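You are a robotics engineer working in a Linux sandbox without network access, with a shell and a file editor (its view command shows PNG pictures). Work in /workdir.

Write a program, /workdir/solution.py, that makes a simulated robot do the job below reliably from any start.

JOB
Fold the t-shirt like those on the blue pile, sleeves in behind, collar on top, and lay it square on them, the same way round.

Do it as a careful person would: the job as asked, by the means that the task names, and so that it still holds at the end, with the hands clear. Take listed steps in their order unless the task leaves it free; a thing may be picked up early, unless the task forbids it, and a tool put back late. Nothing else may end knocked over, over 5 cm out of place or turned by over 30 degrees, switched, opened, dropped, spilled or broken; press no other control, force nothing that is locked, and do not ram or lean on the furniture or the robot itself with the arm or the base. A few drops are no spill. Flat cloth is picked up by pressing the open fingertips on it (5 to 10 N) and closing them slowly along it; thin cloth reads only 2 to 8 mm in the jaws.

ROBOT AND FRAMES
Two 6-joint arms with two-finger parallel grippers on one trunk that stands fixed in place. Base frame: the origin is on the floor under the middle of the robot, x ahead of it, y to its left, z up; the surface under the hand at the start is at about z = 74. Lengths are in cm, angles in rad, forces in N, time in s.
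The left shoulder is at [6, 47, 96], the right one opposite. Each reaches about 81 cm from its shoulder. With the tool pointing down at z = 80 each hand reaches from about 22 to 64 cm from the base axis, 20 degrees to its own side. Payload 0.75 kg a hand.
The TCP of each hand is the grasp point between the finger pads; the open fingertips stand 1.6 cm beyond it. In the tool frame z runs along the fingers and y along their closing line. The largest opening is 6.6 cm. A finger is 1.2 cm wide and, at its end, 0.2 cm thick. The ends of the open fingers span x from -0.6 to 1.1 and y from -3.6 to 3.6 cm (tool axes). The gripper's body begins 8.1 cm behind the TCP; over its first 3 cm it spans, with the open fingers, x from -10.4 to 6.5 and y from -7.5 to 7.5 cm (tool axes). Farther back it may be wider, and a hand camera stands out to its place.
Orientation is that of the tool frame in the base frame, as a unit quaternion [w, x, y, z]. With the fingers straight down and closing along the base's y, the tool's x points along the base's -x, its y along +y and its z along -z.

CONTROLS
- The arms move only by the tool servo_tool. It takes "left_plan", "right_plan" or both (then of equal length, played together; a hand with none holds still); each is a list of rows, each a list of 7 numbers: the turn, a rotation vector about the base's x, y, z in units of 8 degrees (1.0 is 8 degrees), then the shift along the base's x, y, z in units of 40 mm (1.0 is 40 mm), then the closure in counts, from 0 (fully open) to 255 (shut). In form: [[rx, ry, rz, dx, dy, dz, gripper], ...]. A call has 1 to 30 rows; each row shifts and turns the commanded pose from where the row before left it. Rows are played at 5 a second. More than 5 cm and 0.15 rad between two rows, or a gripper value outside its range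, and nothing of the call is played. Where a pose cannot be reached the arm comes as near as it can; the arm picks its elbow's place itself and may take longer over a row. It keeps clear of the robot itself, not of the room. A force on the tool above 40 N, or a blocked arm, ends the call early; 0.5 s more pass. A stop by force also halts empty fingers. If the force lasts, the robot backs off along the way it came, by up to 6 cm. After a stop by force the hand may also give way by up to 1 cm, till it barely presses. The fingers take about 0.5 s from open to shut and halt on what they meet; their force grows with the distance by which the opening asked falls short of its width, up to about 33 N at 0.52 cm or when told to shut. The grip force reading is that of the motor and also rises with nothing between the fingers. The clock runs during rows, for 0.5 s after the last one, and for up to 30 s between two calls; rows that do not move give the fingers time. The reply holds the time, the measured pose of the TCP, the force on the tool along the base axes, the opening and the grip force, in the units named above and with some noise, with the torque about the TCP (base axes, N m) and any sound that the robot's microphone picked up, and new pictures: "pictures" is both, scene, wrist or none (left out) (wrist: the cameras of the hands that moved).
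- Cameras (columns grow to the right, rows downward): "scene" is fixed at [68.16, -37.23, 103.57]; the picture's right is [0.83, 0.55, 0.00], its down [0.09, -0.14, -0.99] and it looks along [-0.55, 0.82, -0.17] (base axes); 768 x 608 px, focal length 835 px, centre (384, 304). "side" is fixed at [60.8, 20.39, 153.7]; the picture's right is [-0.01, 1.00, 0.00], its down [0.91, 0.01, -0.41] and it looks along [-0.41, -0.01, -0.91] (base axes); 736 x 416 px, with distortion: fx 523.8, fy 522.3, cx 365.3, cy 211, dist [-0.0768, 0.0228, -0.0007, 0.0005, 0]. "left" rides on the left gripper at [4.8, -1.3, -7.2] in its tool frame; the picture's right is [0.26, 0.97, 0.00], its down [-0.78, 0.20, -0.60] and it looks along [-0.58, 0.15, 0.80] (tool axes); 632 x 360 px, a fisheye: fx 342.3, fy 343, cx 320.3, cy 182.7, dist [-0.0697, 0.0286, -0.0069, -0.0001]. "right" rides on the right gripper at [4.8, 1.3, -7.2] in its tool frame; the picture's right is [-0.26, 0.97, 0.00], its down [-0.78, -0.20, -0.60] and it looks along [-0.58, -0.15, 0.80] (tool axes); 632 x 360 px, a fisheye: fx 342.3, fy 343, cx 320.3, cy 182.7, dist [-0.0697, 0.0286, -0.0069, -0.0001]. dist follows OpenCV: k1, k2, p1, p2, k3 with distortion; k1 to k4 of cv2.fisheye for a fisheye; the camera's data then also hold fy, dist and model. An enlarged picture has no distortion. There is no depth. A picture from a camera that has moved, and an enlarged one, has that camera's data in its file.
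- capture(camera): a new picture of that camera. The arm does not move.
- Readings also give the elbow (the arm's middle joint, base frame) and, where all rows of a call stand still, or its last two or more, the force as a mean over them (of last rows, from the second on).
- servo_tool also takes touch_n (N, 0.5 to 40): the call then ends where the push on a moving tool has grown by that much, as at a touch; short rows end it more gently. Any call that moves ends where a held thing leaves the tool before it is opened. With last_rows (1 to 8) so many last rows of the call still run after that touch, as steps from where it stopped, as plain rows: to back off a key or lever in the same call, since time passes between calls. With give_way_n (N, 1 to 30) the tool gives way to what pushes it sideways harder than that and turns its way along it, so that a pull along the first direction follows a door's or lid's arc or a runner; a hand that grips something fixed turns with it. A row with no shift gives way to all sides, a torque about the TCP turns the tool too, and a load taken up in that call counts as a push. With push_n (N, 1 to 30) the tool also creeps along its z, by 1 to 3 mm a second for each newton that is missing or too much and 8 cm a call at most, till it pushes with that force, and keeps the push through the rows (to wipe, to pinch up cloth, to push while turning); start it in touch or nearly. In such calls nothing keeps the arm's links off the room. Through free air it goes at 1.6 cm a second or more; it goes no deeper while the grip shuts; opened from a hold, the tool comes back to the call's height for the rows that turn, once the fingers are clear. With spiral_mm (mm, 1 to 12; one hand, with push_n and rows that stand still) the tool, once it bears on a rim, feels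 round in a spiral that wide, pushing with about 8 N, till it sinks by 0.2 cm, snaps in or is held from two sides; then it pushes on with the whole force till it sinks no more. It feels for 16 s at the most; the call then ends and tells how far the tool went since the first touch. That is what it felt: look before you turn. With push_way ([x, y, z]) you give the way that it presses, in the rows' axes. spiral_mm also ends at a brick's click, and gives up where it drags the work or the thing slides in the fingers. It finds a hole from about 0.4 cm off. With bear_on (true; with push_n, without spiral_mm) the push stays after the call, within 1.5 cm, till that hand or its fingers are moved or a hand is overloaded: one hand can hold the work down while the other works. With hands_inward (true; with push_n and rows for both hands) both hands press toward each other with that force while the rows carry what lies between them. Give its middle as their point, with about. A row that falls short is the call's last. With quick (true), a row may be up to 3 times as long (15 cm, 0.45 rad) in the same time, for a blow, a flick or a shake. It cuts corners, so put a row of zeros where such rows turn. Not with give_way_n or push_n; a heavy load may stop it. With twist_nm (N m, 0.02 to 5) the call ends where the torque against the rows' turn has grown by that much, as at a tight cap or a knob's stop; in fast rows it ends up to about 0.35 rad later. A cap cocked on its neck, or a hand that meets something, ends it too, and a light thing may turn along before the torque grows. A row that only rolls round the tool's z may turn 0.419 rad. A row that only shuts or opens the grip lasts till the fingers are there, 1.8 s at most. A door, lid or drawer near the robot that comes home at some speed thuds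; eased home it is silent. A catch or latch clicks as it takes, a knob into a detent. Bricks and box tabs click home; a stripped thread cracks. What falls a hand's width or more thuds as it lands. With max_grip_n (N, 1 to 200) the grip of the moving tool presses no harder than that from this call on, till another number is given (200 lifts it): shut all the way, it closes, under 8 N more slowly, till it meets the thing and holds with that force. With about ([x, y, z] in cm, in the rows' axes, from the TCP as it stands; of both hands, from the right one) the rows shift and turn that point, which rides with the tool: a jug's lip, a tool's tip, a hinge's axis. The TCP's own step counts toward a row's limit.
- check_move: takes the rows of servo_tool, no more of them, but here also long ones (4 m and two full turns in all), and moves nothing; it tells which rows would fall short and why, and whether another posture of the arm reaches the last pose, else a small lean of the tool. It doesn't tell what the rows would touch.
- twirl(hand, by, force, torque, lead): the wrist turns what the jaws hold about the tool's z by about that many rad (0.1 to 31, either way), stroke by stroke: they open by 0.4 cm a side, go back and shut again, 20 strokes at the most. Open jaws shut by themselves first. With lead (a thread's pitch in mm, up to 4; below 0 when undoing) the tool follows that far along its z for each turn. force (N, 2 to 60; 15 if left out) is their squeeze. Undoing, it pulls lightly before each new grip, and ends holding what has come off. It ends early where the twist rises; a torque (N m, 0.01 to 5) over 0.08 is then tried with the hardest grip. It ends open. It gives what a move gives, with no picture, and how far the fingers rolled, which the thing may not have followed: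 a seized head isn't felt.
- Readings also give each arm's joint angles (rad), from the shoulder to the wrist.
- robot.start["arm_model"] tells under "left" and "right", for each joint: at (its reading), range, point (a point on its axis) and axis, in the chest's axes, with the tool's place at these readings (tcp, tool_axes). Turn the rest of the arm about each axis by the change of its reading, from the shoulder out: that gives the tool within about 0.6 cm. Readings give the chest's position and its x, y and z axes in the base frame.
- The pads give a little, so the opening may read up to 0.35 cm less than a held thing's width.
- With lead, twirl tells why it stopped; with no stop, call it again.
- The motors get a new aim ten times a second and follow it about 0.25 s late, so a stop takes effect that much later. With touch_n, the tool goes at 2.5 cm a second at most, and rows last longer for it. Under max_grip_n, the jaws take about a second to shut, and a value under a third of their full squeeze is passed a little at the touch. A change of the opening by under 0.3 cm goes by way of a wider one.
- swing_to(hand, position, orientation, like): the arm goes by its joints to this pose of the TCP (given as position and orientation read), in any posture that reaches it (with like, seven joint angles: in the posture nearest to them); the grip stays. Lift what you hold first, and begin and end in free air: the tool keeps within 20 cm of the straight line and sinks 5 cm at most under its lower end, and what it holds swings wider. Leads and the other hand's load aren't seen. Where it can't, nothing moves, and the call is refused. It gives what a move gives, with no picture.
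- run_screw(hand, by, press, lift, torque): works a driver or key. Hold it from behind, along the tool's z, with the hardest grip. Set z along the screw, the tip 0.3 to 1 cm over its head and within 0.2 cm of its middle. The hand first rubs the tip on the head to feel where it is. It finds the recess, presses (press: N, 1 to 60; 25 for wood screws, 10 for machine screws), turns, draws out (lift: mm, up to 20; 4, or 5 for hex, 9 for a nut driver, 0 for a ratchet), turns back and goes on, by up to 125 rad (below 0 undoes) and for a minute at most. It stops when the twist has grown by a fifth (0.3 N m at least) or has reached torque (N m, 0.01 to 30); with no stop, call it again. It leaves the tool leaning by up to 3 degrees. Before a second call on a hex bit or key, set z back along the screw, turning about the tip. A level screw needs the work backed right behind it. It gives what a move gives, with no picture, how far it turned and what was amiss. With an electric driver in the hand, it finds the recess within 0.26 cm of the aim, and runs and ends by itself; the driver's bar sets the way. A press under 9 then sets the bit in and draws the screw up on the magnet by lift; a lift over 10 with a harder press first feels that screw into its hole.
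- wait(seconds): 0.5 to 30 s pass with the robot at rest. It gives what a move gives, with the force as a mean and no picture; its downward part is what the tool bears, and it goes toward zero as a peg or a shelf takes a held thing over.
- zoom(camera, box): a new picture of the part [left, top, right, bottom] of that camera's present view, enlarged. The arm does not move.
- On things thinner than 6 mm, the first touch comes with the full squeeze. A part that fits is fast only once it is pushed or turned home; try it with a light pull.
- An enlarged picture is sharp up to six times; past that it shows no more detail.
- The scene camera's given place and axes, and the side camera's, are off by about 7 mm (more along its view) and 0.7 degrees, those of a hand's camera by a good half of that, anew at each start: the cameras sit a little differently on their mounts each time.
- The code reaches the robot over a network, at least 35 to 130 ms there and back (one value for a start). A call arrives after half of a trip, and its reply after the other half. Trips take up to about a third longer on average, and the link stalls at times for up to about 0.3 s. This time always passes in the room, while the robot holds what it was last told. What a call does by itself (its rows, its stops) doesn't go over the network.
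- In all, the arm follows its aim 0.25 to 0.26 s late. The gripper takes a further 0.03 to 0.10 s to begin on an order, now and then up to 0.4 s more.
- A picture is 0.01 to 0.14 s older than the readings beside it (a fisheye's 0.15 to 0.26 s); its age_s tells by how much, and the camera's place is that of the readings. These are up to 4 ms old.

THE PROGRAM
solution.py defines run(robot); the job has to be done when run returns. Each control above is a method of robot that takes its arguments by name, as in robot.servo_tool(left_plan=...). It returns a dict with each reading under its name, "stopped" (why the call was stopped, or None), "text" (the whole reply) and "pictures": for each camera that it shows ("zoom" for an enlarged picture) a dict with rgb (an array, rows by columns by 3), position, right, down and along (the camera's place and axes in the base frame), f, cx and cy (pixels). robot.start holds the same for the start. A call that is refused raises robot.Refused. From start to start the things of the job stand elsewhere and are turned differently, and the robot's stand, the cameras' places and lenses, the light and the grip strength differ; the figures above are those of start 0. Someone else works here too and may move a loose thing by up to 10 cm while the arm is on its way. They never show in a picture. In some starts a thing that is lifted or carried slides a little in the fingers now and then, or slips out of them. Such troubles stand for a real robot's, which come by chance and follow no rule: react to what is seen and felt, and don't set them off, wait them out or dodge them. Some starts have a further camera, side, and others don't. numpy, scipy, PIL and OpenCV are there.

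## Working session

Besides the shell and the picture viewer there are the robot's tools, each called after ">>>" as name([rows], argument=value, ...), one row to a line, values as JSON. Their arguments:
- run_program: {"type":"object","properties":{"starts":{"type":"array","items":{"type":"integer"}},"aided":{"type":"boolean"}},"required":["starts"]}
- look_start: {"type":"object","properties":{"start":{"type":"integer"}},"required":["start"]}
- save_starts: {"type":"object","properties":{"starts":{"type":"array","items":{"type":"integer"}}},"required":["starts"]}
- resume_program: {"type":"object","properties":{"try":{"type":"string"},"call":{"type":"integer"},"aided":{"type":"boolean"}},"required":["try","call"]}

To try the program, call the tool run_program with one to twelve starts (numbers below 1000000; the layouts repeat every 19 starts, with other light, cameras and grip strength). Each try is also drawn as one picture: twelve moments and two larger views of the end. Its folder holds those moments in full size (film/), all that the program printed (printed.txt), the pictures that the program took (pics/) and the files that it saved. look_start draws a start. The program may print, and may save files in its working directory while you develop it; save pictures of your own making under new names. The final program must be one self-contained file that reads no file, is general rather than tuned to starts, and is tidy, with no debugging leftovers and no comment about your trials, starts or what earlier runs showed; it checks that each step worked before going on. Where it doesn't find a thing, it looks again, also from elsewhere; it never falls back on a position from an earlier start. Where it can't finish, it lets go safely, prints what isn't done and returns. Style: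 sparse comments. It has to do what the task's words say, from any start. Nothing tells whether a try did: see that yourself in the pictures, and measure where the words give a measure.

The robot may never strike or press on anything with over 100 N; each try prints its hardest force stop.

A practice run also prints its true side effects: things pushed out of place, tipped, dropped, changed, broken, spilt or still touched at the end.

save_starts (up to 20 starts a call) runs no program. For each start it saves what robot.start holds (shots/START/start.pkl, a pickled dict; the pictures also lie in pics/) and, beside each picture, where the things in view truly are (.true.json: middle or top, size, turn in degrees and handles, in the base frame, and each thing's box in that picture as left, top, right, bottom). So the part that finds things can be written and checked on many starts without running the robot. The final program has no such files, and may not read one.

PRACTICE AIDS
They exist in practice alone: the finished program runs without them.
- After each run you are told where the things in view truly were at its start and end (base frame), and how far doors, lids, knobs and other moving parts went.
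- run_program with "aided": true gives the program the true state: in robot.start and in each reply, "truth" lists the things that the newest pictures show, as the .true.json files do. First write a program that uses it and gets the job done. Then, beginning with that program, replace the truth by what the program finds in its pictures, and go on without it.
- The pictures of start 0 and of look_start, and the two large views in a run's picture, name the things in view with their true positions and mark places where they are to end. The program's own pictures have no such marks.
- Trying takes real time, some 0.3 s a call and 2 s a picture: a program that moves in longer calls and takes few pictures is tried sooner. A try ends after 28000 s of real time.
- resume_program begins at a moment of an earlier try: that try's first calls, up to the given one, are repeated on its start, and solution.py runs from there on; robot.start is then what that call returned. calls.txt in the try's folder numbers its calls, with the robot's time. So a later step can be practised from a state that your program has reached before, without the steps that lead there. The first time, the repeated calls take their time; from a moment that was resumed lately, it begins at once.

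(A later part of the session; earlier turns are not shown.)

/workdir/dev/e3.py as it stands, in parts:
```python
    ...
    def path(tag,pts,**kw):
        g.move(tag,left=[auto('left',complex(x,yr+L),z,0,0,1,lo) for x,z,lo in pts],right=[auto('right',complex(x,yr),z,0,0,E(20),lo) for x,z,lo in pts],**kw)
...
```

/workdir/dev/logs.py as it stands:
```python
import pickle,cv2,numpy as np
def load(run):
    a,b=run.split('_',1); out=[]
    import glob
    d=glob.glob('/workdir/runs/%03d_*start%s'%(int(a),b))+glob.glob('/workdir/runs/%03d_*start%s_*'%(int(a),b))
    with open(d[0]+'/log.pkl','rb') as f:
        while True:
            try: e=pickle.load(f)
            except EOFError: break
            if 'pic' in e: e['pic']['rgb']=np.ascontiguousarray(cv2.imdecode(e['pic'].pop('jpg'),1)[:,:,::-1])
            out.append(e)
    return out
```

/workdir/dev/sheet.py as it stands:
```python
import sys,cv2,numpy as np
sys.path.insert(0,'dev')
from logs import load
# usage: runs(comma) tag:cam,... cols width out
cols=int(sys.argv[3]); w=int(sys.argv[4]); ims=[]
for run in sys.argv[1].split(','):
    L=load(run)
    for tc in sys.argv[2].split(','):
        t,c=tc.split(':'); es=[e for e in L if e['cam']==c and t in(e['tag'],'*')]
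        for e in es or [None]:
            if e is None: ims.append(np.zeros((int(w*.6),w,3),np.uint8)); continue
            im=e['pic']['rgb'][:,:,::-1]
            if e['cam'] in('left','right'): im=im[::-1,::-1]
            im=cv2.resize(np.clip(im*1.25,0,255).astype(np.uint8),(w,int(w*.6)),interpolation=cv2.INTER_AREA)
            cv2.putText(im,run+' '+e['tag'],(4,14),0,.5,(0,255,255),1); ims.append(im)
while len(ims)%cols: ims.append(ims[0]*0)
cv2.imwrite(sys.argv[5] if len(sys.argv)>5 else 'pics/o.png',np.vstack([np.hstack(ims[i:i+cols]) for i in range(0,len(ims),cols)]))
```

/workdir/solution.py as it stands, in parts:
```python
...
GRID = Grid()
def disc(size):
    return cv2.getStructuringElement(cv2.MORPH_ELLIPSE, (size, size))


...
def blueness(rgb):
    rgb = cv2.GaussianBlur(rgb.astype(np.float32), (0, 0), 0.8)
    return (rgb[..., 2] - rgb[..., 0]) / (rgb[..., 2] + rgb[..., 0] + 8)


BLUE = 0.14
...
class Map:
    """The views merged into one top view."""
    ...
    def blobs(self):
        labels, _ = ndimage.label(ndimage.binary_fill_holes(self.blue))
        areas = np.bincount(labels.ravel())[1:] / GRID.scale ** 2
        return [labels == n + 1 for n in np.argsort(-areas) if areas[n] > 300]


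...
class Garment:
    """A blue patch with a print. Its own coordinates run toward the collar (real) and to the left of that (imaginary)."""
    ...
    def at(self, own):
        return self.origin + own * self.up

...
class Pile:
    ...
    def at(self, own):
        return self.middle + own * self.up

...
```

View /workdir/pics/o.png

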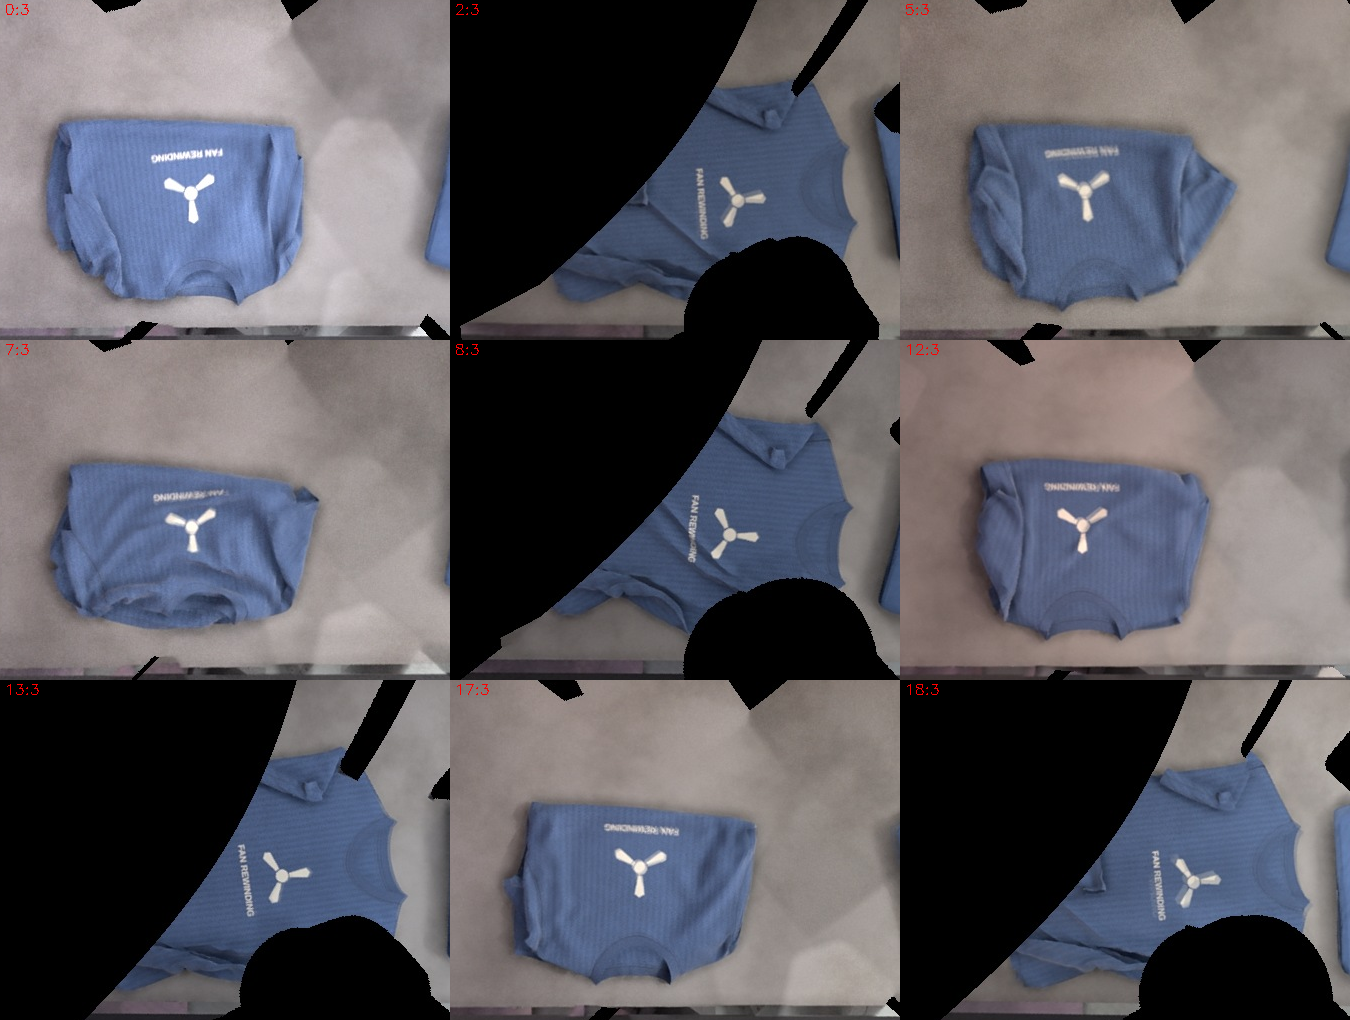

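```bash
cd /workdir && cat > dev/pick.py <<'E'
import sys,cv2,glob,numpy as np,os,re
# usage: run starts 'tag#index,...' cols scale crop : picks maps by their tag in out.txt
run=int(sys.argv[1]); cols=int(sys.argv[4]); sc=float(sys.argv[5]); ims=[]
x0,x1,y0,y1=map(int,sys.argv[6].split(',')) if len(sys.argv)>6 else (16,84,-40,60)
D={d.split('start')[1]:d for d in glob.glob('runs/%03d_*'%run)}
S=sys.argv[2].split(',') if sys.argv[2]!='all' else sorted(D,key=lambda s:int(s.split('_')[0]))
for s in S:
    L=[l.split() for l in open(D[s]+'/out.txt') if l.startswith('MAP')]
    for k in sys.argv[3].split(','):
        tag,i=k.split('#'); c=[l[1] for l in L if re.fullmatch(tag,l[2] if len(l)>2 else '')]
        try: n=c[int(i)]
        except IndexError: continue
        im=cv2.imread(D[s]+'/map%s.jpg'%n)[(90-x1)*5:(90-x0)*5,(66-y1)*5:(66-y0)*5]; im=cv2.resize(im,None,fx=sc,fy=sc,interpolation=cv2.INTER_AREA if sc<1 else cv2.INTER_CUBIC); cv2.putText(im,f'{s}:{n}',(4,14),0,.5,(0,0,255),1); ims.append(im)
while len(ims)%cols: ims.append(ims[0]*0)
cv2.imwrite(sys.argv[7] if len(sys.argv)>7 else 'pics/o.png',np.vstack([np.hstack(ims[i:i+cols]) for i in range(0,len(ims),cols)]))
E
python dev/pick.py 11 2,8,13,18 '#1' 4 0.9 16,70,-20,60 pics/a.png; python dev/pick.py 11 0,2,5,7,8,12,13,17 'note_print#0' 4 1.2 20,76,-54,2 pics/b.png
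for s in 0 2 5 7 8 12 13 17 18; do echo == $s $(head -1 runs/011_start$s/out.txt | cut -c1-70); grep -A1 'fold_across.rise.* r p' runs/011_start$s/out.txt | tail -1 | sed 's/.*own_corners/own/'; grep '   box  ' runs/011_start$s/out.txt; grep 'fold_sides.pinch.shut' runs/011_start$s/out.txt | cut -d' ' -f4- | sed 's/err.*op/op/'; grep 'fold_sides.carry' runs/011_start$s/out.txt | sed 's/.* \([lr]\) p=.*op=/\1/' | tr '\n' ' '; echo; grep -A1 'fold_sides.rise.* r p' runs/011_start$s/out.txt | tail -1| sed 's/.*corners=\[\[\(.*\)\]\] top/\1 top/' ; done
```

```text
== 0 layout 0 {'untwist': 1, 'stretch': 2.5} wall 2546.544972896576
MAP 3 
   box  (42+24.5j) ang -174.0  38.9 x 49.7 skew 3.1 emblem (-2.9+3j)
l p=[56.9  8.6  0.6] yaw=-172 ln=17 op=0.41
r p=[31.9  6.6  0.1] yaw=7 ln=2 op=0.51
l p=[57.   8.3  0.6] yaw=-172 ln=18 op=0.7
l0.62 r0.51 l0.49 r0.51 l0.49 r0.51 l0.49 r0.51 
67.1,-27.7,78.6],[46.7,-4.2,80.5],[24.7,-14.7,79.8],[47.3,-45.3,79.9 top_z=84.1 own_corners=[[33.1,-22.5,79.0],[47.2,-9.1,78.1],[51.1,-23.8,78.0],[49.2,-29.1,78.8]] lies_open=0.3 neck=[56.1,-39.2,78.1]
== 2 layout 2 {'bite': 3, 'sh_in': 2} wall 2590.825118303299
own=[[30.5,10.9,74.1],[39.6,50.6,75.1],[36.5,43.8,74.5],[48.7,-6.8,74.1]] lies_open=0.44 neck=[28.5,19.5,76.0]
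   box  (43.6+21.5j) ang -174.2  34.8 x 49.8 skew -8.4 emblem (-3.7+0.4j)
l p=[55.2  8.   0.5] yaw=-173 ln=12 op=0.7
r p=[34.6  7.   0.5] yaw=12 ln=12 op=0.43
r p=[34.8  6.9  0.5] yaw=12 ln=12 op=0.35
r p=[35.   7.3  0.5] yaw=12 ln=13 op=0.35
l0.62 r0.35 l0.51 r0.35 l0.47 r0.35 l0.47 r0.35 
66.2,-25.5,78.3],[47.3,-5.5,80.1],[27.7,-17.3,79.9],[49.2,-43.6,79.4 top_z=86.3 own_corners=[[42.1,-24.6,80.1],[40.2,-6.8,76.2],[53.5,-25.4,78.0],[44.6,-26.1,81.0]] lies_open=0.27 neck=[57.1,-37.8,78.1]
== 5 layout 5 {'air': 1.0, 's_in': 5.5} wall 2592.2472994327545
own=[[27.2,4.8,74.9],[37.1,41.2,74.1],[43.8,42.9,79.5],[44.6,-6.5,74.1]] lies_open=0.45 neck=[25.2,20.8,74.5]
   box  (41.3+21.6j) ang -176.9  36.7 x 47.2 skew 0.5 emblem (-4.6-1.1j)
l p=[55.1  9.2  0.6] yaw=-173 ln=8 op=0.46
r p=[31.9  8.9  0.8] yaw=6 ln=14 op=0.8
l p=[55.5  8.9  0.6] yaw=-173 ln=9 op=0.8
l0.68 r0.8 l0.65 r0.76 l0.61 r0.72 l0.65 r0.72 
67.4,-27.7,79.1],[45.7,-5.0,79.8],[28.0,-17.0,81.2],[48.3,-46.0,79.4 top_z=82.7 own_corners=[[67.0,-27.3,78.1],[57.0,-26.4,78.1],[55.1,-28.5,78.8],[47.9,-29.2,80.8]] lies_open=0.27 neck=[58.1,-37.2,78.4]
== 7 layout 7 {'stretch': 3} wall 2591.3184769153595
own=[[30.5,10.0,74.1],[40.5,48.0,74.1],[35.0,49.4,74.3],[46.1,4.9,78.3]] lies_open=0.43 neck=[30.2,20.1,75.4]
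   box  (43.5+23.7j) ang -174.9  34.1 x 50.3 skew -6.8 emblem (-2.9+2.3j)
l p=[52.8  6.7  0.3] yaw=-174 ln=8 op=0.42
r p=[31.8  7.8  0.2] yaw=5 ln=9 op=0.67
l p=[52.8  6.4  0.2] yaw=-175 ln=9 op=0.42
l p=[53.   6.1  0.2] yaw=-175 ln=9 op=0.5
l0.45 r0.62 l0.39 r0.62    TROUBLE fold_sides.carry.bar.leaning._t ('a place that is needed lies out of reach',) l0.39 r0.62 l0.39 r0.62 
68.5,-31.2,79.4],[49.5,-10.4,79.3],[29.5,-19.8,80.7],[50.2,-48.3,77.1 top_z=83.8 own_corners=[[60.6,-35.6,78.1],[55.3,-18.9,78.1],[50.8,-26.4,78.0],[52.9,-30.8,79.0]] lies_open=0.25 neck=[56.0,-42.8,78.3]
== 8 layout 8 {'U': 17, 'sforce': 13} wall 2589.821021795273
own=[[31.1,5.8,74.2],[31.5,45.6,75.2],[39.2,42.3,74.5],[46.1,-3.8,74.1]] lies_open=0.44 neck=[26.7,22.2,75.6]
   box  (42.7+22.8j) ang 178.9  33.9 x 50.1 skew -9.2 emblem (-4.6+0.9j)
l p=[54.3  7.3  0.3] yaw=-182 ln=11 op=0.78
r p=[32.2  9.1  0.6] yaw=2 ln=19 op=0.96
l0.48 r0.93 l0.44 r0.85 l0.44 r0.85 l0.44 r0.85 
67.6,-25.1,79.5],[47.7,-5.2,79.6],[26.8,-19.4,80.7],[47.4,-44.1,78.8 top_z=82.8 own_corners=[[63.0,-24.3,78.4],[56.2,-26.6,78.1],[52.1,-23.1,78.0],[47.0,-30.3,80.1]] lies_open=0.26 neck=[57.2,-36.5,79.2]
== 12 layout 12 {'speed': 2.5, 'air': 1.0, 'sforce': 13} wall 2545.285587549
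own=[[27.6,3.9,74.2],[35.7,41.1,74.2],[42.8,41.9,76.0],[44.5,0.6,74.3]] lies_open=0.41 neck=[26.1,23.4,74.5]
   box  (42.2+21.6j) ang 179.7  34.8 x 42.9 skew -2.9 emblem (-4.7-1.9j)
l p=[56.6  8.3  0.6] yaw=-182 ln=14 op=0.62
r p=[31.5 11.1  1. ] yaw=2 ln=32 op=0.68
l0.33 r0.64 l0.26 r0.62 l0.26 r0.53 l0.26 r0.53 
70.0,-27.9,79.0],[46.9,-6.5,79.6],[31.1,-22.3,83.1],[52.0,-46.4,78.6 top_z=86.0 own_corners=[[68.0,-31.8,78.7],[58.3,-31.7,78.1],[52.9,-26.1,78.6],[48.7,-33.0,80.1]] lies_open=0.26 neck=[60.4,-39.1,78.4]
== 13 layout 13 {'untwist': 1, 'sbite': 5} wall 2545.682405948639
own=[[29.5,6.4,75.1],[39.9,48.9,75.2],[33.2,47.1,74.1],[47.6,-4.8,74.1]] lies_open=0.43 neck=[33.3,16.6,74.6]
   box  (43.9+22.1j) ang -176.1  34.5 x 50.0 skew -1.0 emblem (-2.3+2.8j)
l p=[55.3  6.5  0.4] yaw=-178 ln=18 op=0.67
r p=[32.4  4.9 -0.1] yaw=5 ln=5 op=0.36
r p=[32.3  5.2 -0.2] yaw=5 ln=5 op=0.44
r p=[32.3  5.6 -0.2] yaw=5 ln=5 op=0.36
l0.38 r0.36 l0.36 r0.34 l0.34 r0.32 l0.34 r0.32 
67.3,-25.6,79.4],[44.2,-4.8,77.6],[28.0,-15.8,80.6],[50.0,-42.6,79.4 top_z=85.7 own_corners=[[44.8,-18.4,79.4],[42.0,-5.5,76.1],[52.7,-24.6,78.0],[50.1,-30.9,79.3]] lies_open=0.27 neck=[55.7,-38.6,78.1]
== 17 layout 17 {'U': 19.5, 'untwist': 1, 'sbite': 5} wall 2545.367823362350
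own=[[34.2,3.0,74.1],[29.2,46.9,74.2],[40.9,48.7,74.4],[46.2,0.8,74.6]] lies_open=0.43 neck=[25.1,23.8,75.1]
   box  (40.9+23.4j) ang 176.6  34.8 x 46.2 skew -7.0 emblem (-5.7+1.2j)
l p=[54.4  6.7  0.4] yaw=-185 ln=12 op=0.59
r p=[31.6  9.8  0.1] yaw=-4 ln=24 op=0.77
l0.45 r0.66 l0.42 r0.49 l0.38 r0.45 l0.38 r0.45 
67.2,-27.5,79.3],[46.3,-5.1,80.2],[29.7,-20.3,80.7],[50.7,-46.0,79.5 top_z=83.5 own_corners=[[59.8,-26.8,78.7],[59.0,-30.4,78.1],[54.7,-27.7,78.0],[46.6,-30.2,79.8]] lies_open=0.25 neck=[58.5,-37.9,78.1]
== 18 layout 18 {} wall 2546.4378747940063
own=[[33.2,7.5,74.2],[36.7,45.9,74.4],[35.9,44.9,75.7],[48.8,0.9,74.7]] lies_open=0.43 neck=[27.8,17.1,75.0]
   box  (43+21.6j) ang -175.3  34.5 x 48.1 skew -13.1 emblem (-4.5+3.1j)
l p=[56.2  6.4  0.4] yaw=-177 ln=24 op=0.63
r p=[34.6  3.9  0.6] yaw=3 ln=1 op=0.45
r p=[34.6  4.   0.4] yaw=3 ln=0 op=0.42
r p=[34.6  4.4  0.4] yaw=2 ln=0 op=0.42
l0.48 r0.39    TROUBLE fold_sides.carry._t ('a move was cut short: stopped in row 4 (left hand): the force on the tool passed its limit at 40 N (the readings are from after the stop); the commanded pose is now the measured one',) 
```

View /workdir/pics/a.png

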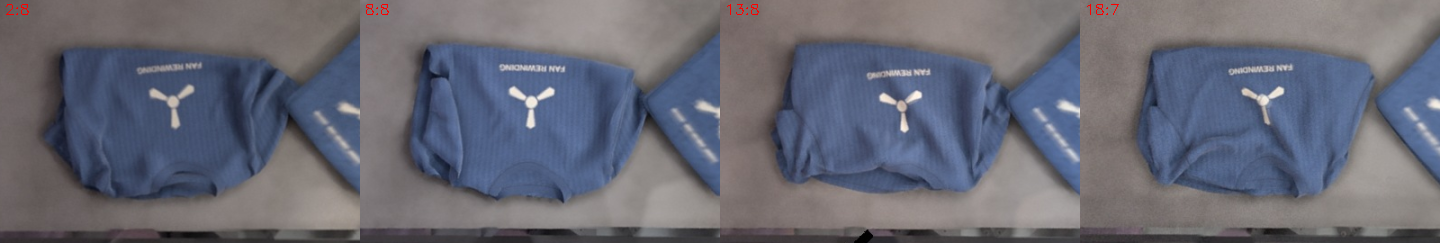

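View /workdir/pics/b.png

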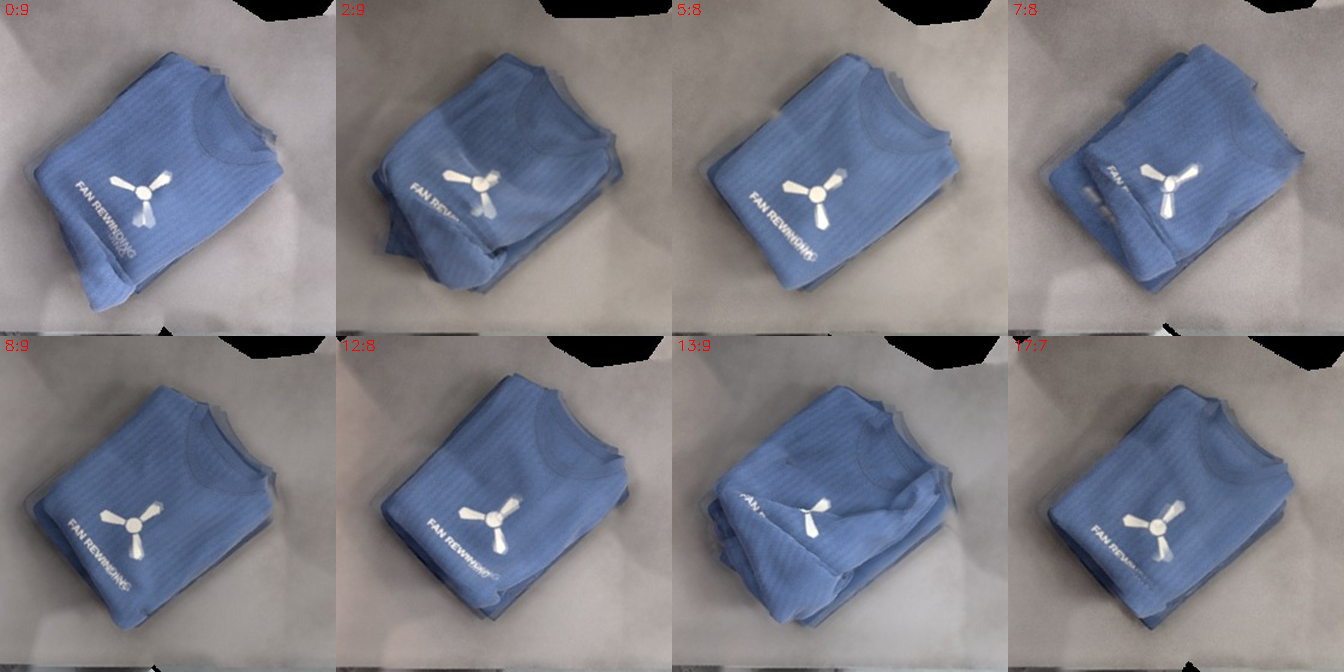

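```bash
cd /workdir && python dev/pick.py 11 all 'take_shoulders#0' 4 1.15 12,76,-32,30 pics/a.png; python dev/sheet.py 11_0,11_2,11_5,11_7,11_8,11_12,11_13,11_17,11_18 'fold_across.carry:scene' 9 200 pics/c.png; python - <<'E'
import pickle,numpy as np
np.set_printoptions(precision=2,suppress=True)
for i in range(19):
    s=pickle.load(open(f'/workdir/shots/{i}/start.pkl','rb')); p=s['pictures']['scene']
    print(i,np.array(p['position']),np.array(p['along']),p['rgb'].shape[:2],round(p['f']),p.get('model'),'side' in s['pictures'])
E
```

```text
0 [ 68.16 -37.23 103.57] [-0.55  0.82 -0.17] (608, 768) 835 None True
1 [-12.22  45.32 117.48] [ 0.79 -0.52 -0.32] (608, 768) 835 None True
2 [ 63.43 -48.5  102.64] [-0.44  0.88 -0.15] (608, 768) 835 None True
3 [ 57.08 -51.02 111.18] [-0.32  0.91 -0.27] (608, 768) 835 None True
4 [ 39.56 -44.4  106.43] [-0.18  0.96 -0.21] (608, 768) 835 None True
5 [ 74.17 -41.67 108.43] [-0.6   0.76 -0.25] (608, 768) 835 None True
6 [-11.78  51.44 114.25] [ 0.72 -0.63 -0.28] (608, 768) 835 None True
7 [ 29.47 -85.89 120.35] [ 0.04  0.96 -0.27] (608, 768) 835 None True
8 [ 41.84 -51.75 105.04] [-0.12  0.98 -0.18] (608, 768) 835 None True
9 [ 72.53 -37.08 118.59] [-0.59  0.7  -0.39] (608, 768) 835 None True
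10 [ 50.65 -49.02 104.03] [-0.28  0.94 -0.18] (608, 768) 835 None True
11 [ 76.3   51.72 117.27] [-0.65 -0.63 -0.41] (608, 768) 809 None True
12 [ 65.68 -43.98 102.83] [-0.5   0.85 -0.16] (608, 768) 835 None True
13 [ 48.28 -48.46 113.22] [-0.24  0.92 -0.3 ] (608, 768) 835 None True
14 [ 46.51 -50.68 116.39] [-0.19  0.92 -0.34] (608, 768) 835 None True
15 [-20.03  47.35 101.53] [ 0.84 -0.52 -0.12] (608, 768) 835 None True
16 [ 43.57 -53.13 104.88] [-0.16  0.97 -0.17] (608, 768) 835 None True
17 [ 67.19 -51.18 102.18] [-0.45  0.88 -0.13] (608, 768) 835 None True
18 [ 74.66 -76.19 112.78] [-0.39  0.9  -0.2 ] (608, 768) 835 None True
```

View /workdir/pics/a.png

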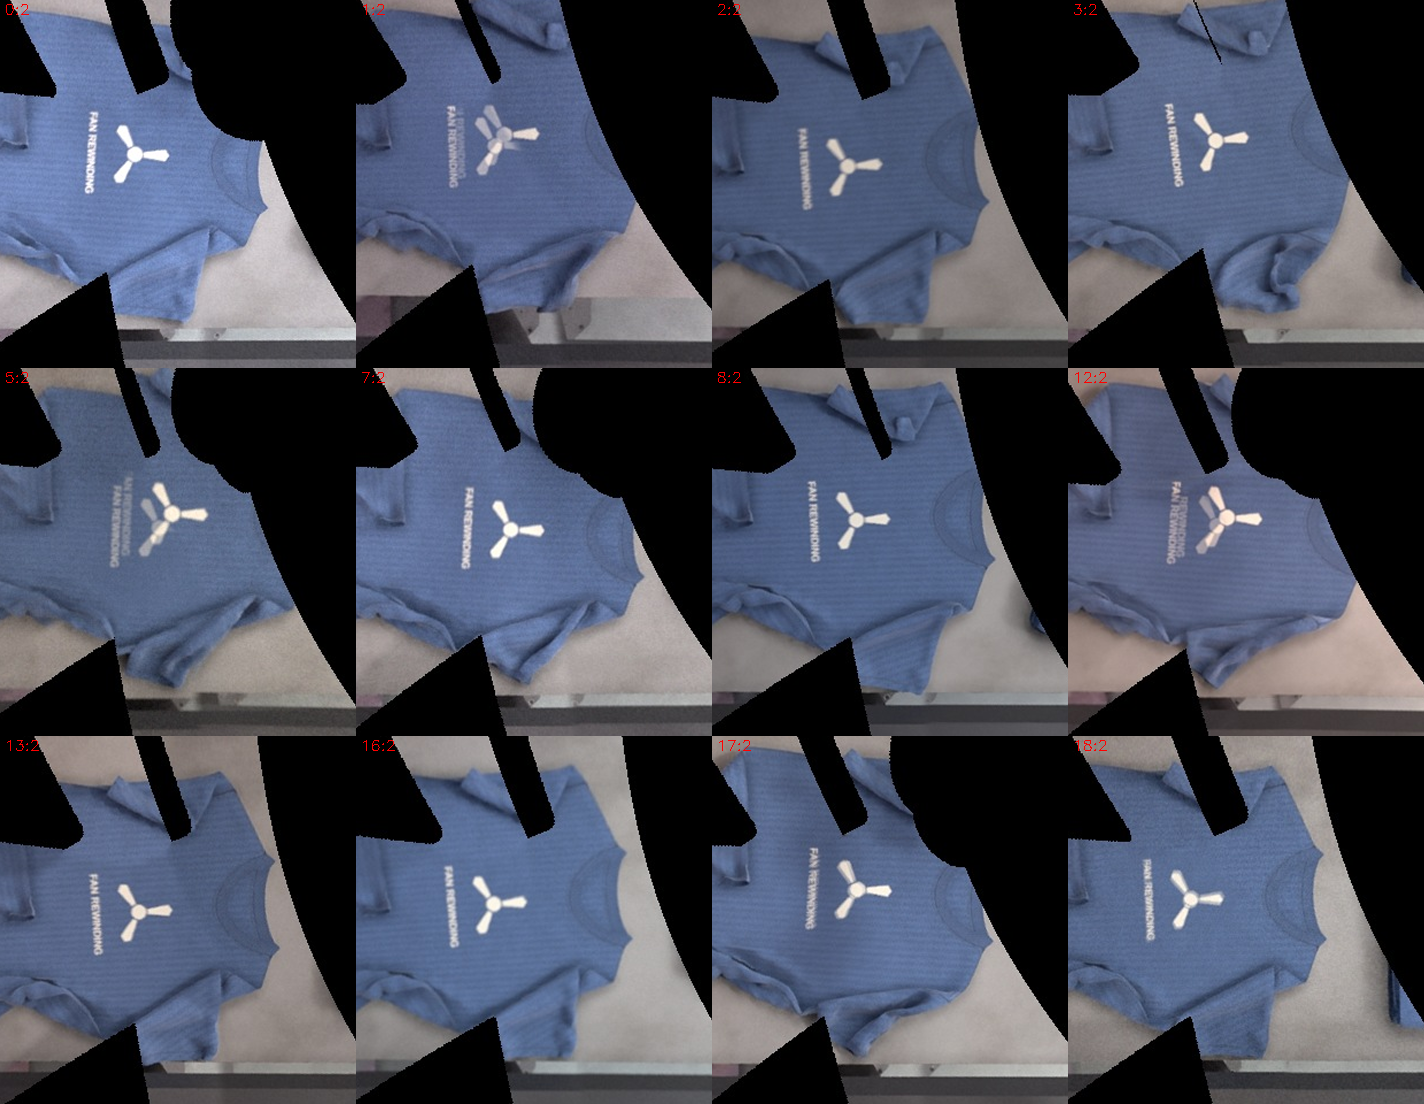

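```bash
cd /workdir && python dev/pick.py 11 8 '__init__#0' 1 2.2 14,84,-62,56 pics/a.png; python dev/sheet.py 11_5,11_12,11_17 'fold_across.carry:scene' 3 460 pics/c.png; python - <<'E'
import json,glob
f=sorted(glob.glob('/workdir/shots/8/pics/*side*.true.json')+glob.glob('/workdir/shots/8/*side*.true.json'))[0]
d=json.load(open(f))
for t in (d if isinstance(d,list) else d.get('things',d)): 
    if 'shirt' in str(t): print(t)
E
```

```text
{'name': 'blue work t-shirt', 'centre': [49.6, 12.6, 74.7], 'corners': [[72.0, -11.5, 74.6], [71.4, 26.1, 76.9], [28.1, 38.5, 74.3], [35.6, -16.0, 75.3]], 'top_z': 77.8, 'own_corners': [[48.9, 23.3, 76.7], [29.5, 38.3, 74.2], [44.5, 2.8, 77.1], [64.4, -4.9, 76.2]], 'lies_open': 0.67, 'neck': [50.3, -17.4, 74.2], 'box': [152, 169, 575, 426]}
```

View /workdir/pics/a.png

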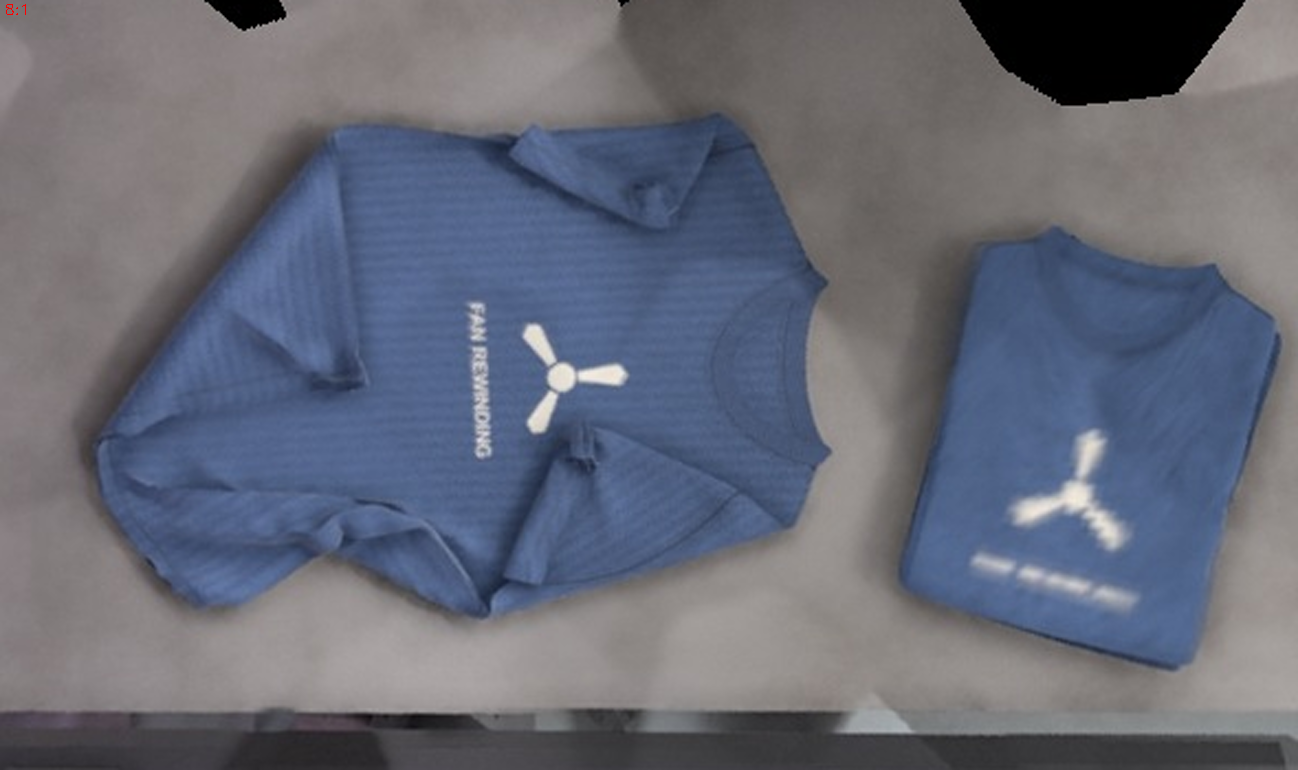

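View /workdir/pics/c.png

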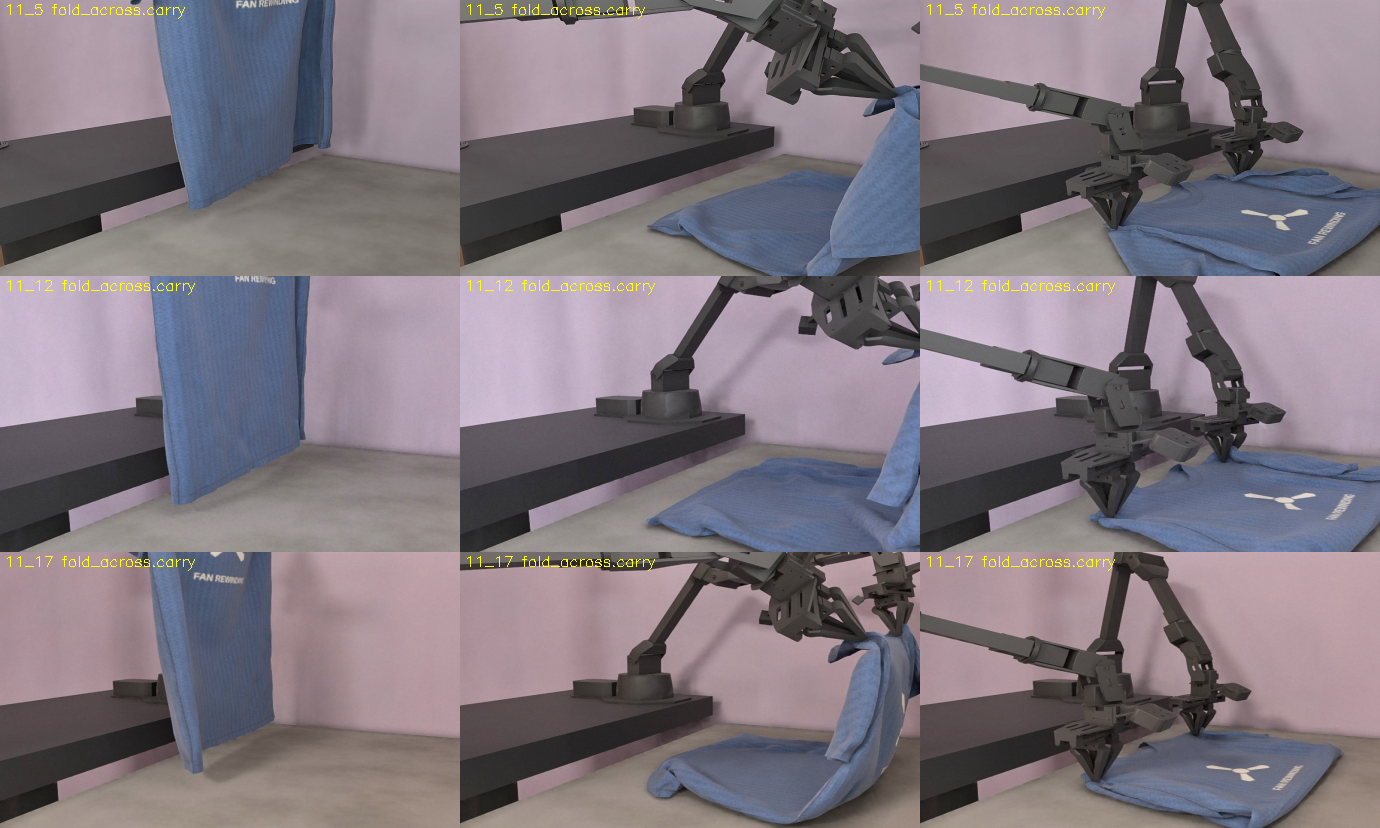

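```bash
cd /workdir && grep -v '^    [TP]' runs/011_start18/out.txt | tail -14 | cut -c1-250; tail -4 runs/011_start18/calls.txt | cut -c1-600; python dev/sheet.py 11_18 'fold_sides.carry:scene,fold_sides.carry:side' 2 640 pics/c.png; cat dev/fake.py dev/dry.py
```

```text
123 fold_sides.pinch.press.settle t=130/777 l p=[55.9  7.   0.5] yaw=-177 ln=24 err=[ 0.9  2.3 -0.8] F=[-6. 15.  0.] op=5.97
123 fold_sides.pinch.press.settle t=130/777 r p=[34.7  3.5  1. ] yaw=2 ln=1 err=[ 1.2 -0.4  1.6] F=[-1. -4. 12.] op=6.0
126 fold_sides.pinch.press t=131/790 l p=[56.1  6.7  0.5] yaw=-177 ln=24 err=[ 1.1  2.  -0. ] F=[-7. 12.  6.] op=5.97
128 fold_sides.pinch.press t=132/803 r p=[34.7  3.6  0.8] yaw=2 ln=1 err=[ 1.2 -0.4  1.8] F=[-3. -8. 14.] op=5.97
130 fold_sides.pinch.shut t=140/907 l p=[56.2  6.4  0.4] yaw=-177 ln=24 err=[1.2 1.7 0. ] F=[-0.  5.  4.] op=0.63
130 fold_sides.pinch.shut t=140/907 r p=[34.6  3.9  0.6] yaw=3 ln=1 err=[ 1.1 -0.   1.7] F=[ 0. -1. 12.] op=0.45
133 fold_sides.pinch t=142/930 r p=[34.6  4.   0.5] yaw=3 ln=1 err=[1.1 0.  2.2] F=[ 1.  1. 16.] op=6.57
135 fold_sides.pinch.shut t=146/981 r p=[34.6  4.   0.4] yaw=3 ln=0 err=[1.1 0.1 2.2] F=[-4. -8. 17.] op=0.42
137 fold_sides.pinch t=147/1001 r p=[34.6  4.1  0.4] yaw=3 ln=0 err=[1.1 0.1 2.7] F=[ -4. -10.  19.] op=6.6
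139 fold_sides.pinch.shut t=152/1061 r p=[34.6  4.4  0.4] yaw=2 ln=0 err=[1.1 0.4 2.7] F=[ 1. -2. 19.] op=0.42
141 fold_sides.carry t=153/1086 l p=[54.1  9.2  1.8] yaw=-180 ln=7 err=[0. 0. 0.] F=[ 2. -2.  1.] op=0.48
141 fold_sides.carry t=153/1086 r p=[33.9  4.9  7.9] yaw=5 ln=1 err=[ 0.1 -0.3 -0.1] F=[1. 2. 2.] op=0.39
   STOP stopped in row 4 (left hand): the force on the tool passed its limit at 40 N (the readings are from after the stop); the commanded pose is now the measured one []
   TROUBLE fold_sides.carry._t ('a move was cut short: stopped in row 4 (left hand): the force on the tool passed its limit at 40 N (the readings are from after the stop); the commanded pose is now the measured one',)
142 153.2 s capture
143 153.3 s capture
144 153.4 s capture
145 153.5 s capture
import pickle,json,numpy as np,sys,os,time
sys.path.insert(0,'/workdir/dev')
from logs import load
from scipy.spatial.transform import Rotation as Rot
class Fake:
    class Refused(Exception): pass
    def __init__(s,run):
        k=int(run.split('_')[1])%19; s.L=load(run)
        s.start=pickle.load(open(f'/workdir/shots/{k}/start.pkl','rb'))
        s.start['truth']=json.load(open(f'/workdir/shots/{k}/pics/000_side.true.json'))['things']
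        s.o=dict(s.start); del s.o['pictures']
    def servo_tool(s,**kw):
        o=dict(s.o)
        for h in('left','right'):
            for r in kw.get(h+'_plan',[]):
                k=3 if kw.get('quick') else 1
                assert np.linalg.norm(r[:3])*8<8.59*k and np.linalg.norm(r[3:6])*4<=5*k and 0<=r[6]<=255
                o[h+'_position']=list(np.array(o[h+'_position'])+np.array(r[3:6])*4)
                q=o[h+'_orientation']; q=(Rot.from_rotvec(np.array(r[:3])*8,degrees=True)*Rot.from_quat(list(q[1:])+[q[0]])).as_quat(); o[h+'_orientation']=[q[3],*q[:3]]
                o[h+'_opening']=max(.33,6.6*(1-r[6]/255)); n=len(kw[h+'_plan'])
            o[h+'_contact_force']=[0,0,max(0,75.8-o[h+'_position'][2])*12]
        o['clock']+=n*.2+.6; s.o=o; return o
    def capture(s,camera):
        if camera not in('left','right'): raise s.Refused()
        es=[e for e in s.L if e['cam']==camera and np.linalg.norm(np.subtract(e['read'][camera+'_position'],s.o[camera+'_position']))<3.5]
        if not es: es=[e for e in s.L if e['cam']==camera][:1]
        e=([e for e in es if 'used' not in e] or es[-1:])[0]; e['used']=1
        return dict(s.o,pictures={camera:e['pic']})
if __name__=='__main__':
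    sys.path.insert(0,'/workdir'); os.makedirs('/tmp/f',exist_ok=True); os.chdir('/tmp/f'); os.system('rm -f /tmp/f/*')
    import solution
    for k in sys.argv[1:]:
        t=time.time(); f=Fake(k); solution.run(f); print(k,f.o['clock'],time.time()-t)


# dry run: every move is flown too high, and the folded shapes are made up
V['pics']=0
_m2=Rig.move
def lifted(self,paths,**kw):
    if 'stroke' in where() and V.get('realpush'): return _m2(self,paths,**kw)
    P={h:np.array(np.atleast_2d(p)) for h,p in paths.items()}
    for p in P.values(): p[:,2]=np.maximum(p[:,2],79.5)
    return _m2(self,P,**kw)
Rig.move=lifted
Hands.plies=lambda s,h:8
def _press(self,poses,force): self.approach(poses,3.5)
Hands.press=_press
def fake(neck,up,L):
    g=Garment.__new__(Garment); g.origin=g.emblem=neck-22.2*up; g.up=up; c=(GRID.cells-neck)/up; g.cells=GRID.cells[(c.real<np.minimum(1.8,1.8-(abs(c.imag)-7)*.45))&(c.real>-L)&(abs(c.imag)<23.5)]; return g
_g3=Eye.garment
def garment3(self,*a,**k):
    w=where()
    if self.rig.robot.last['clock']<25:
        g=_g3(self,*a,**k); self.first=g; self.n=0; return g
    try: _g3(self,*a,**k)
    except Trouble: pass
    if 'take_sh' in w:
        self.n+=1; n=self.first.at(22.2); return fake(complex(max(n.real,48.5) if self.n==1 else 46.5,min(n.imag,-15)),self.first.up,65)
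    return fake(25.5+22j,-1+0j,34)
Eye.garment=garment3
Pile.look=lambda s:s.eye.glance('right',s.middle)
```

View /workdir/pics/c.png

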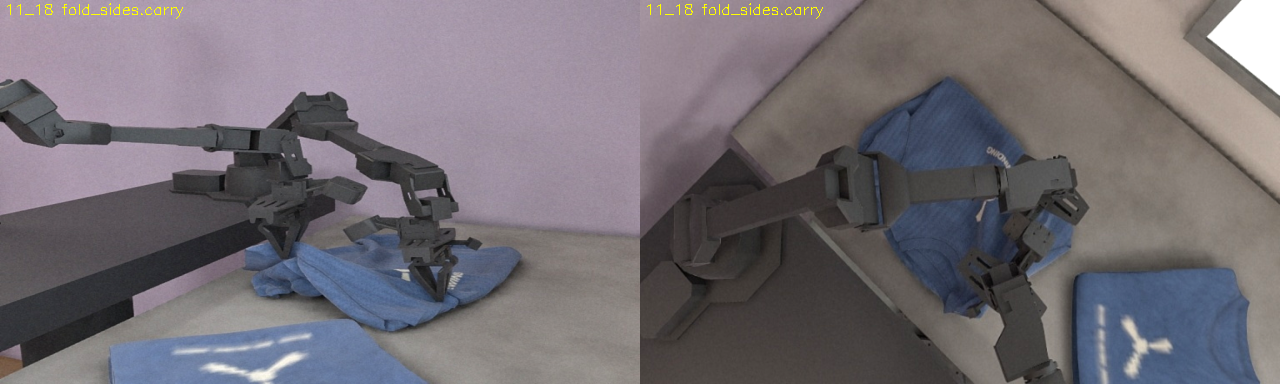

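```bash
cd /workdir && ls runs/*/map1.jpg | wc -l; cat > dev/t7.py <<'E'
import sys,glob,cv2,numpy as np
sys.path.insert(0,'.')
from solution import *
import solution as S
S.say=lambda *a:0
def frommap(f):
    m=Map.__new__(Map); m.rgb=cv2.imread(f)[::-1,::-1,::-1].astype(np.float32)/1.3; m.seen=m.rgb.sum(-1)>20
    m.blue=cv2.morphologyEx((blueness(m.rgb)>BLUE).astype(np.uint8)&m.seen,cv2.MORPH_OPEN,disc(3)); return m
if __name__=='__main__':
  ims=[]
  for f in sorted(glob.glob('runs/01[01]*/map1.jpg')):
    m=frommap(f); blob=m.blobs()[0]; g=Garment(m,blob)
    inner=cv2.erode(blob.astype(np.uint8),disc(11))>0
    tint,light=blueness(m.rgb),m.rgb[...,0]
    ink=inner&(tint<.6*np.median(tint[inner]))&(light>1.35*np.median(light[inner]))
    plain=inner&(cv2.dilate(ink.astype(np.uint8),disc(9))==0)
    grey=cv2.GaussianBlur(np.log(m.rgb.mean(-1)+5),(0,0),1.2)
    cr=np.hypot(*np.gradient(grey))*plain
    own=g.own(GRID.cells)
    zone=(own.real>-6)&(own.real<12)&(own.imag<0)
    lab,n=ndimage.label((cr>0.035)&zone,np.ones((3,3))); big=np.bincount(lab.ravel())>=15; big[0]=0
    pts=own[big[lab]]; tip=pts[pts.imag>pts.imag.max()-4].mean()
    print(f,np.round(tip,1),np.round(pts.imag.max(),1),np.round(np.median(cr[plain]),4))
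    P=g.at(np.add.outer(np.arange(26,-12,-.2),1j*np.arange(6,-26,-.2))); u,v=((P-GRID.low).imag*5).astype(np.float32),((P-GRID.low).real*5).astype(np.float32)
    im=np.clip(m.rgb*1.4,0,255).astype(np.uint8); im[big[lab],0]=200; im[abs(own-tip)<.5]=(0,255,0)
    ims.append(cv2.remap(im,u,v,1)[:,:,::-1])
  while len(ims)%8: ims.append(ims[0]*0)
  cv2.imwrite('pics/o.png',np.vstack([np.hstack(ims[i:i+8]) for i in range(0,len(ims),8)]))
E
python dev/t7.py
```

```text
37
runs/010_start0/map1.jpg (2.7-6.5j) -4.0 0.0116
runs/010_start1/map1.jpg (1.7-6.5j) -4.1 0.0122
runs/010_start12/map1.jpg (1.3-6.7j) -4.2 0.0114
runs/010_start13/map1.jpg (1.8-6.5j) -3.9 0.0116
runs/010_start16/map1.jpg (1.6-6.4j) -3.8 0.0101
runs/010_start17/map1.jpg (1.4-6.6j) -4.2 0.0124
runs/010_start18/map1.jpg (2.9-6.4j) -4.0 0.0115
runs/010_start2/map1.jpg (1.3-6.5j) -4.0 0.0111
runs/010_start3/map1.jpg (1.6-6.4j) -4.0 0.0112
runs/010_start5/map1.jpg (2.2-7.1j) -4.7 0.0116
runs/010_start7/map1.jpg (2.6-6.5j) -3.9 0.0116
runs/010_start8/map1.jpg (1.4-6.5j) -3.9 0.0119
runs/011_start0/map1.jpg (2.4-6.4j) -3.9 0.0116
runs/011_start1/map1.jpg (1.9-6.5j) -4.0 0.0123
runs/011_start12/map1.jpg (1.4-6.6j) -4.2 0.0114
runs/011_start13/map1.jpg (2.2-6.5j) -3.9 0.0115
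runs/011_start16/map1.jpg (1.9-6.4j) -4.0 0.0101
runs/011_start17/map1.jpg (1.4-6.6j) -4.1 0.0123
runs/011_start18/map1.jpg (2.8-5.6j) -2.9 0.0115
runs/011_start2/map1.jpg (1.4-6.5j) -4.0 0.0111
runs/011_start3/map1.jpg (1.9-6.4j) -3.9 0.0112
runs/011_start5/map1.jpg (2.5-7j) -4.7 0.0116
runs/011_start7/map1.jpg (2.7-6.5j) -3.9 0.0116
runs/011_start8/map1.jpg (1.4-6.6j) -4.0 0.0119
```

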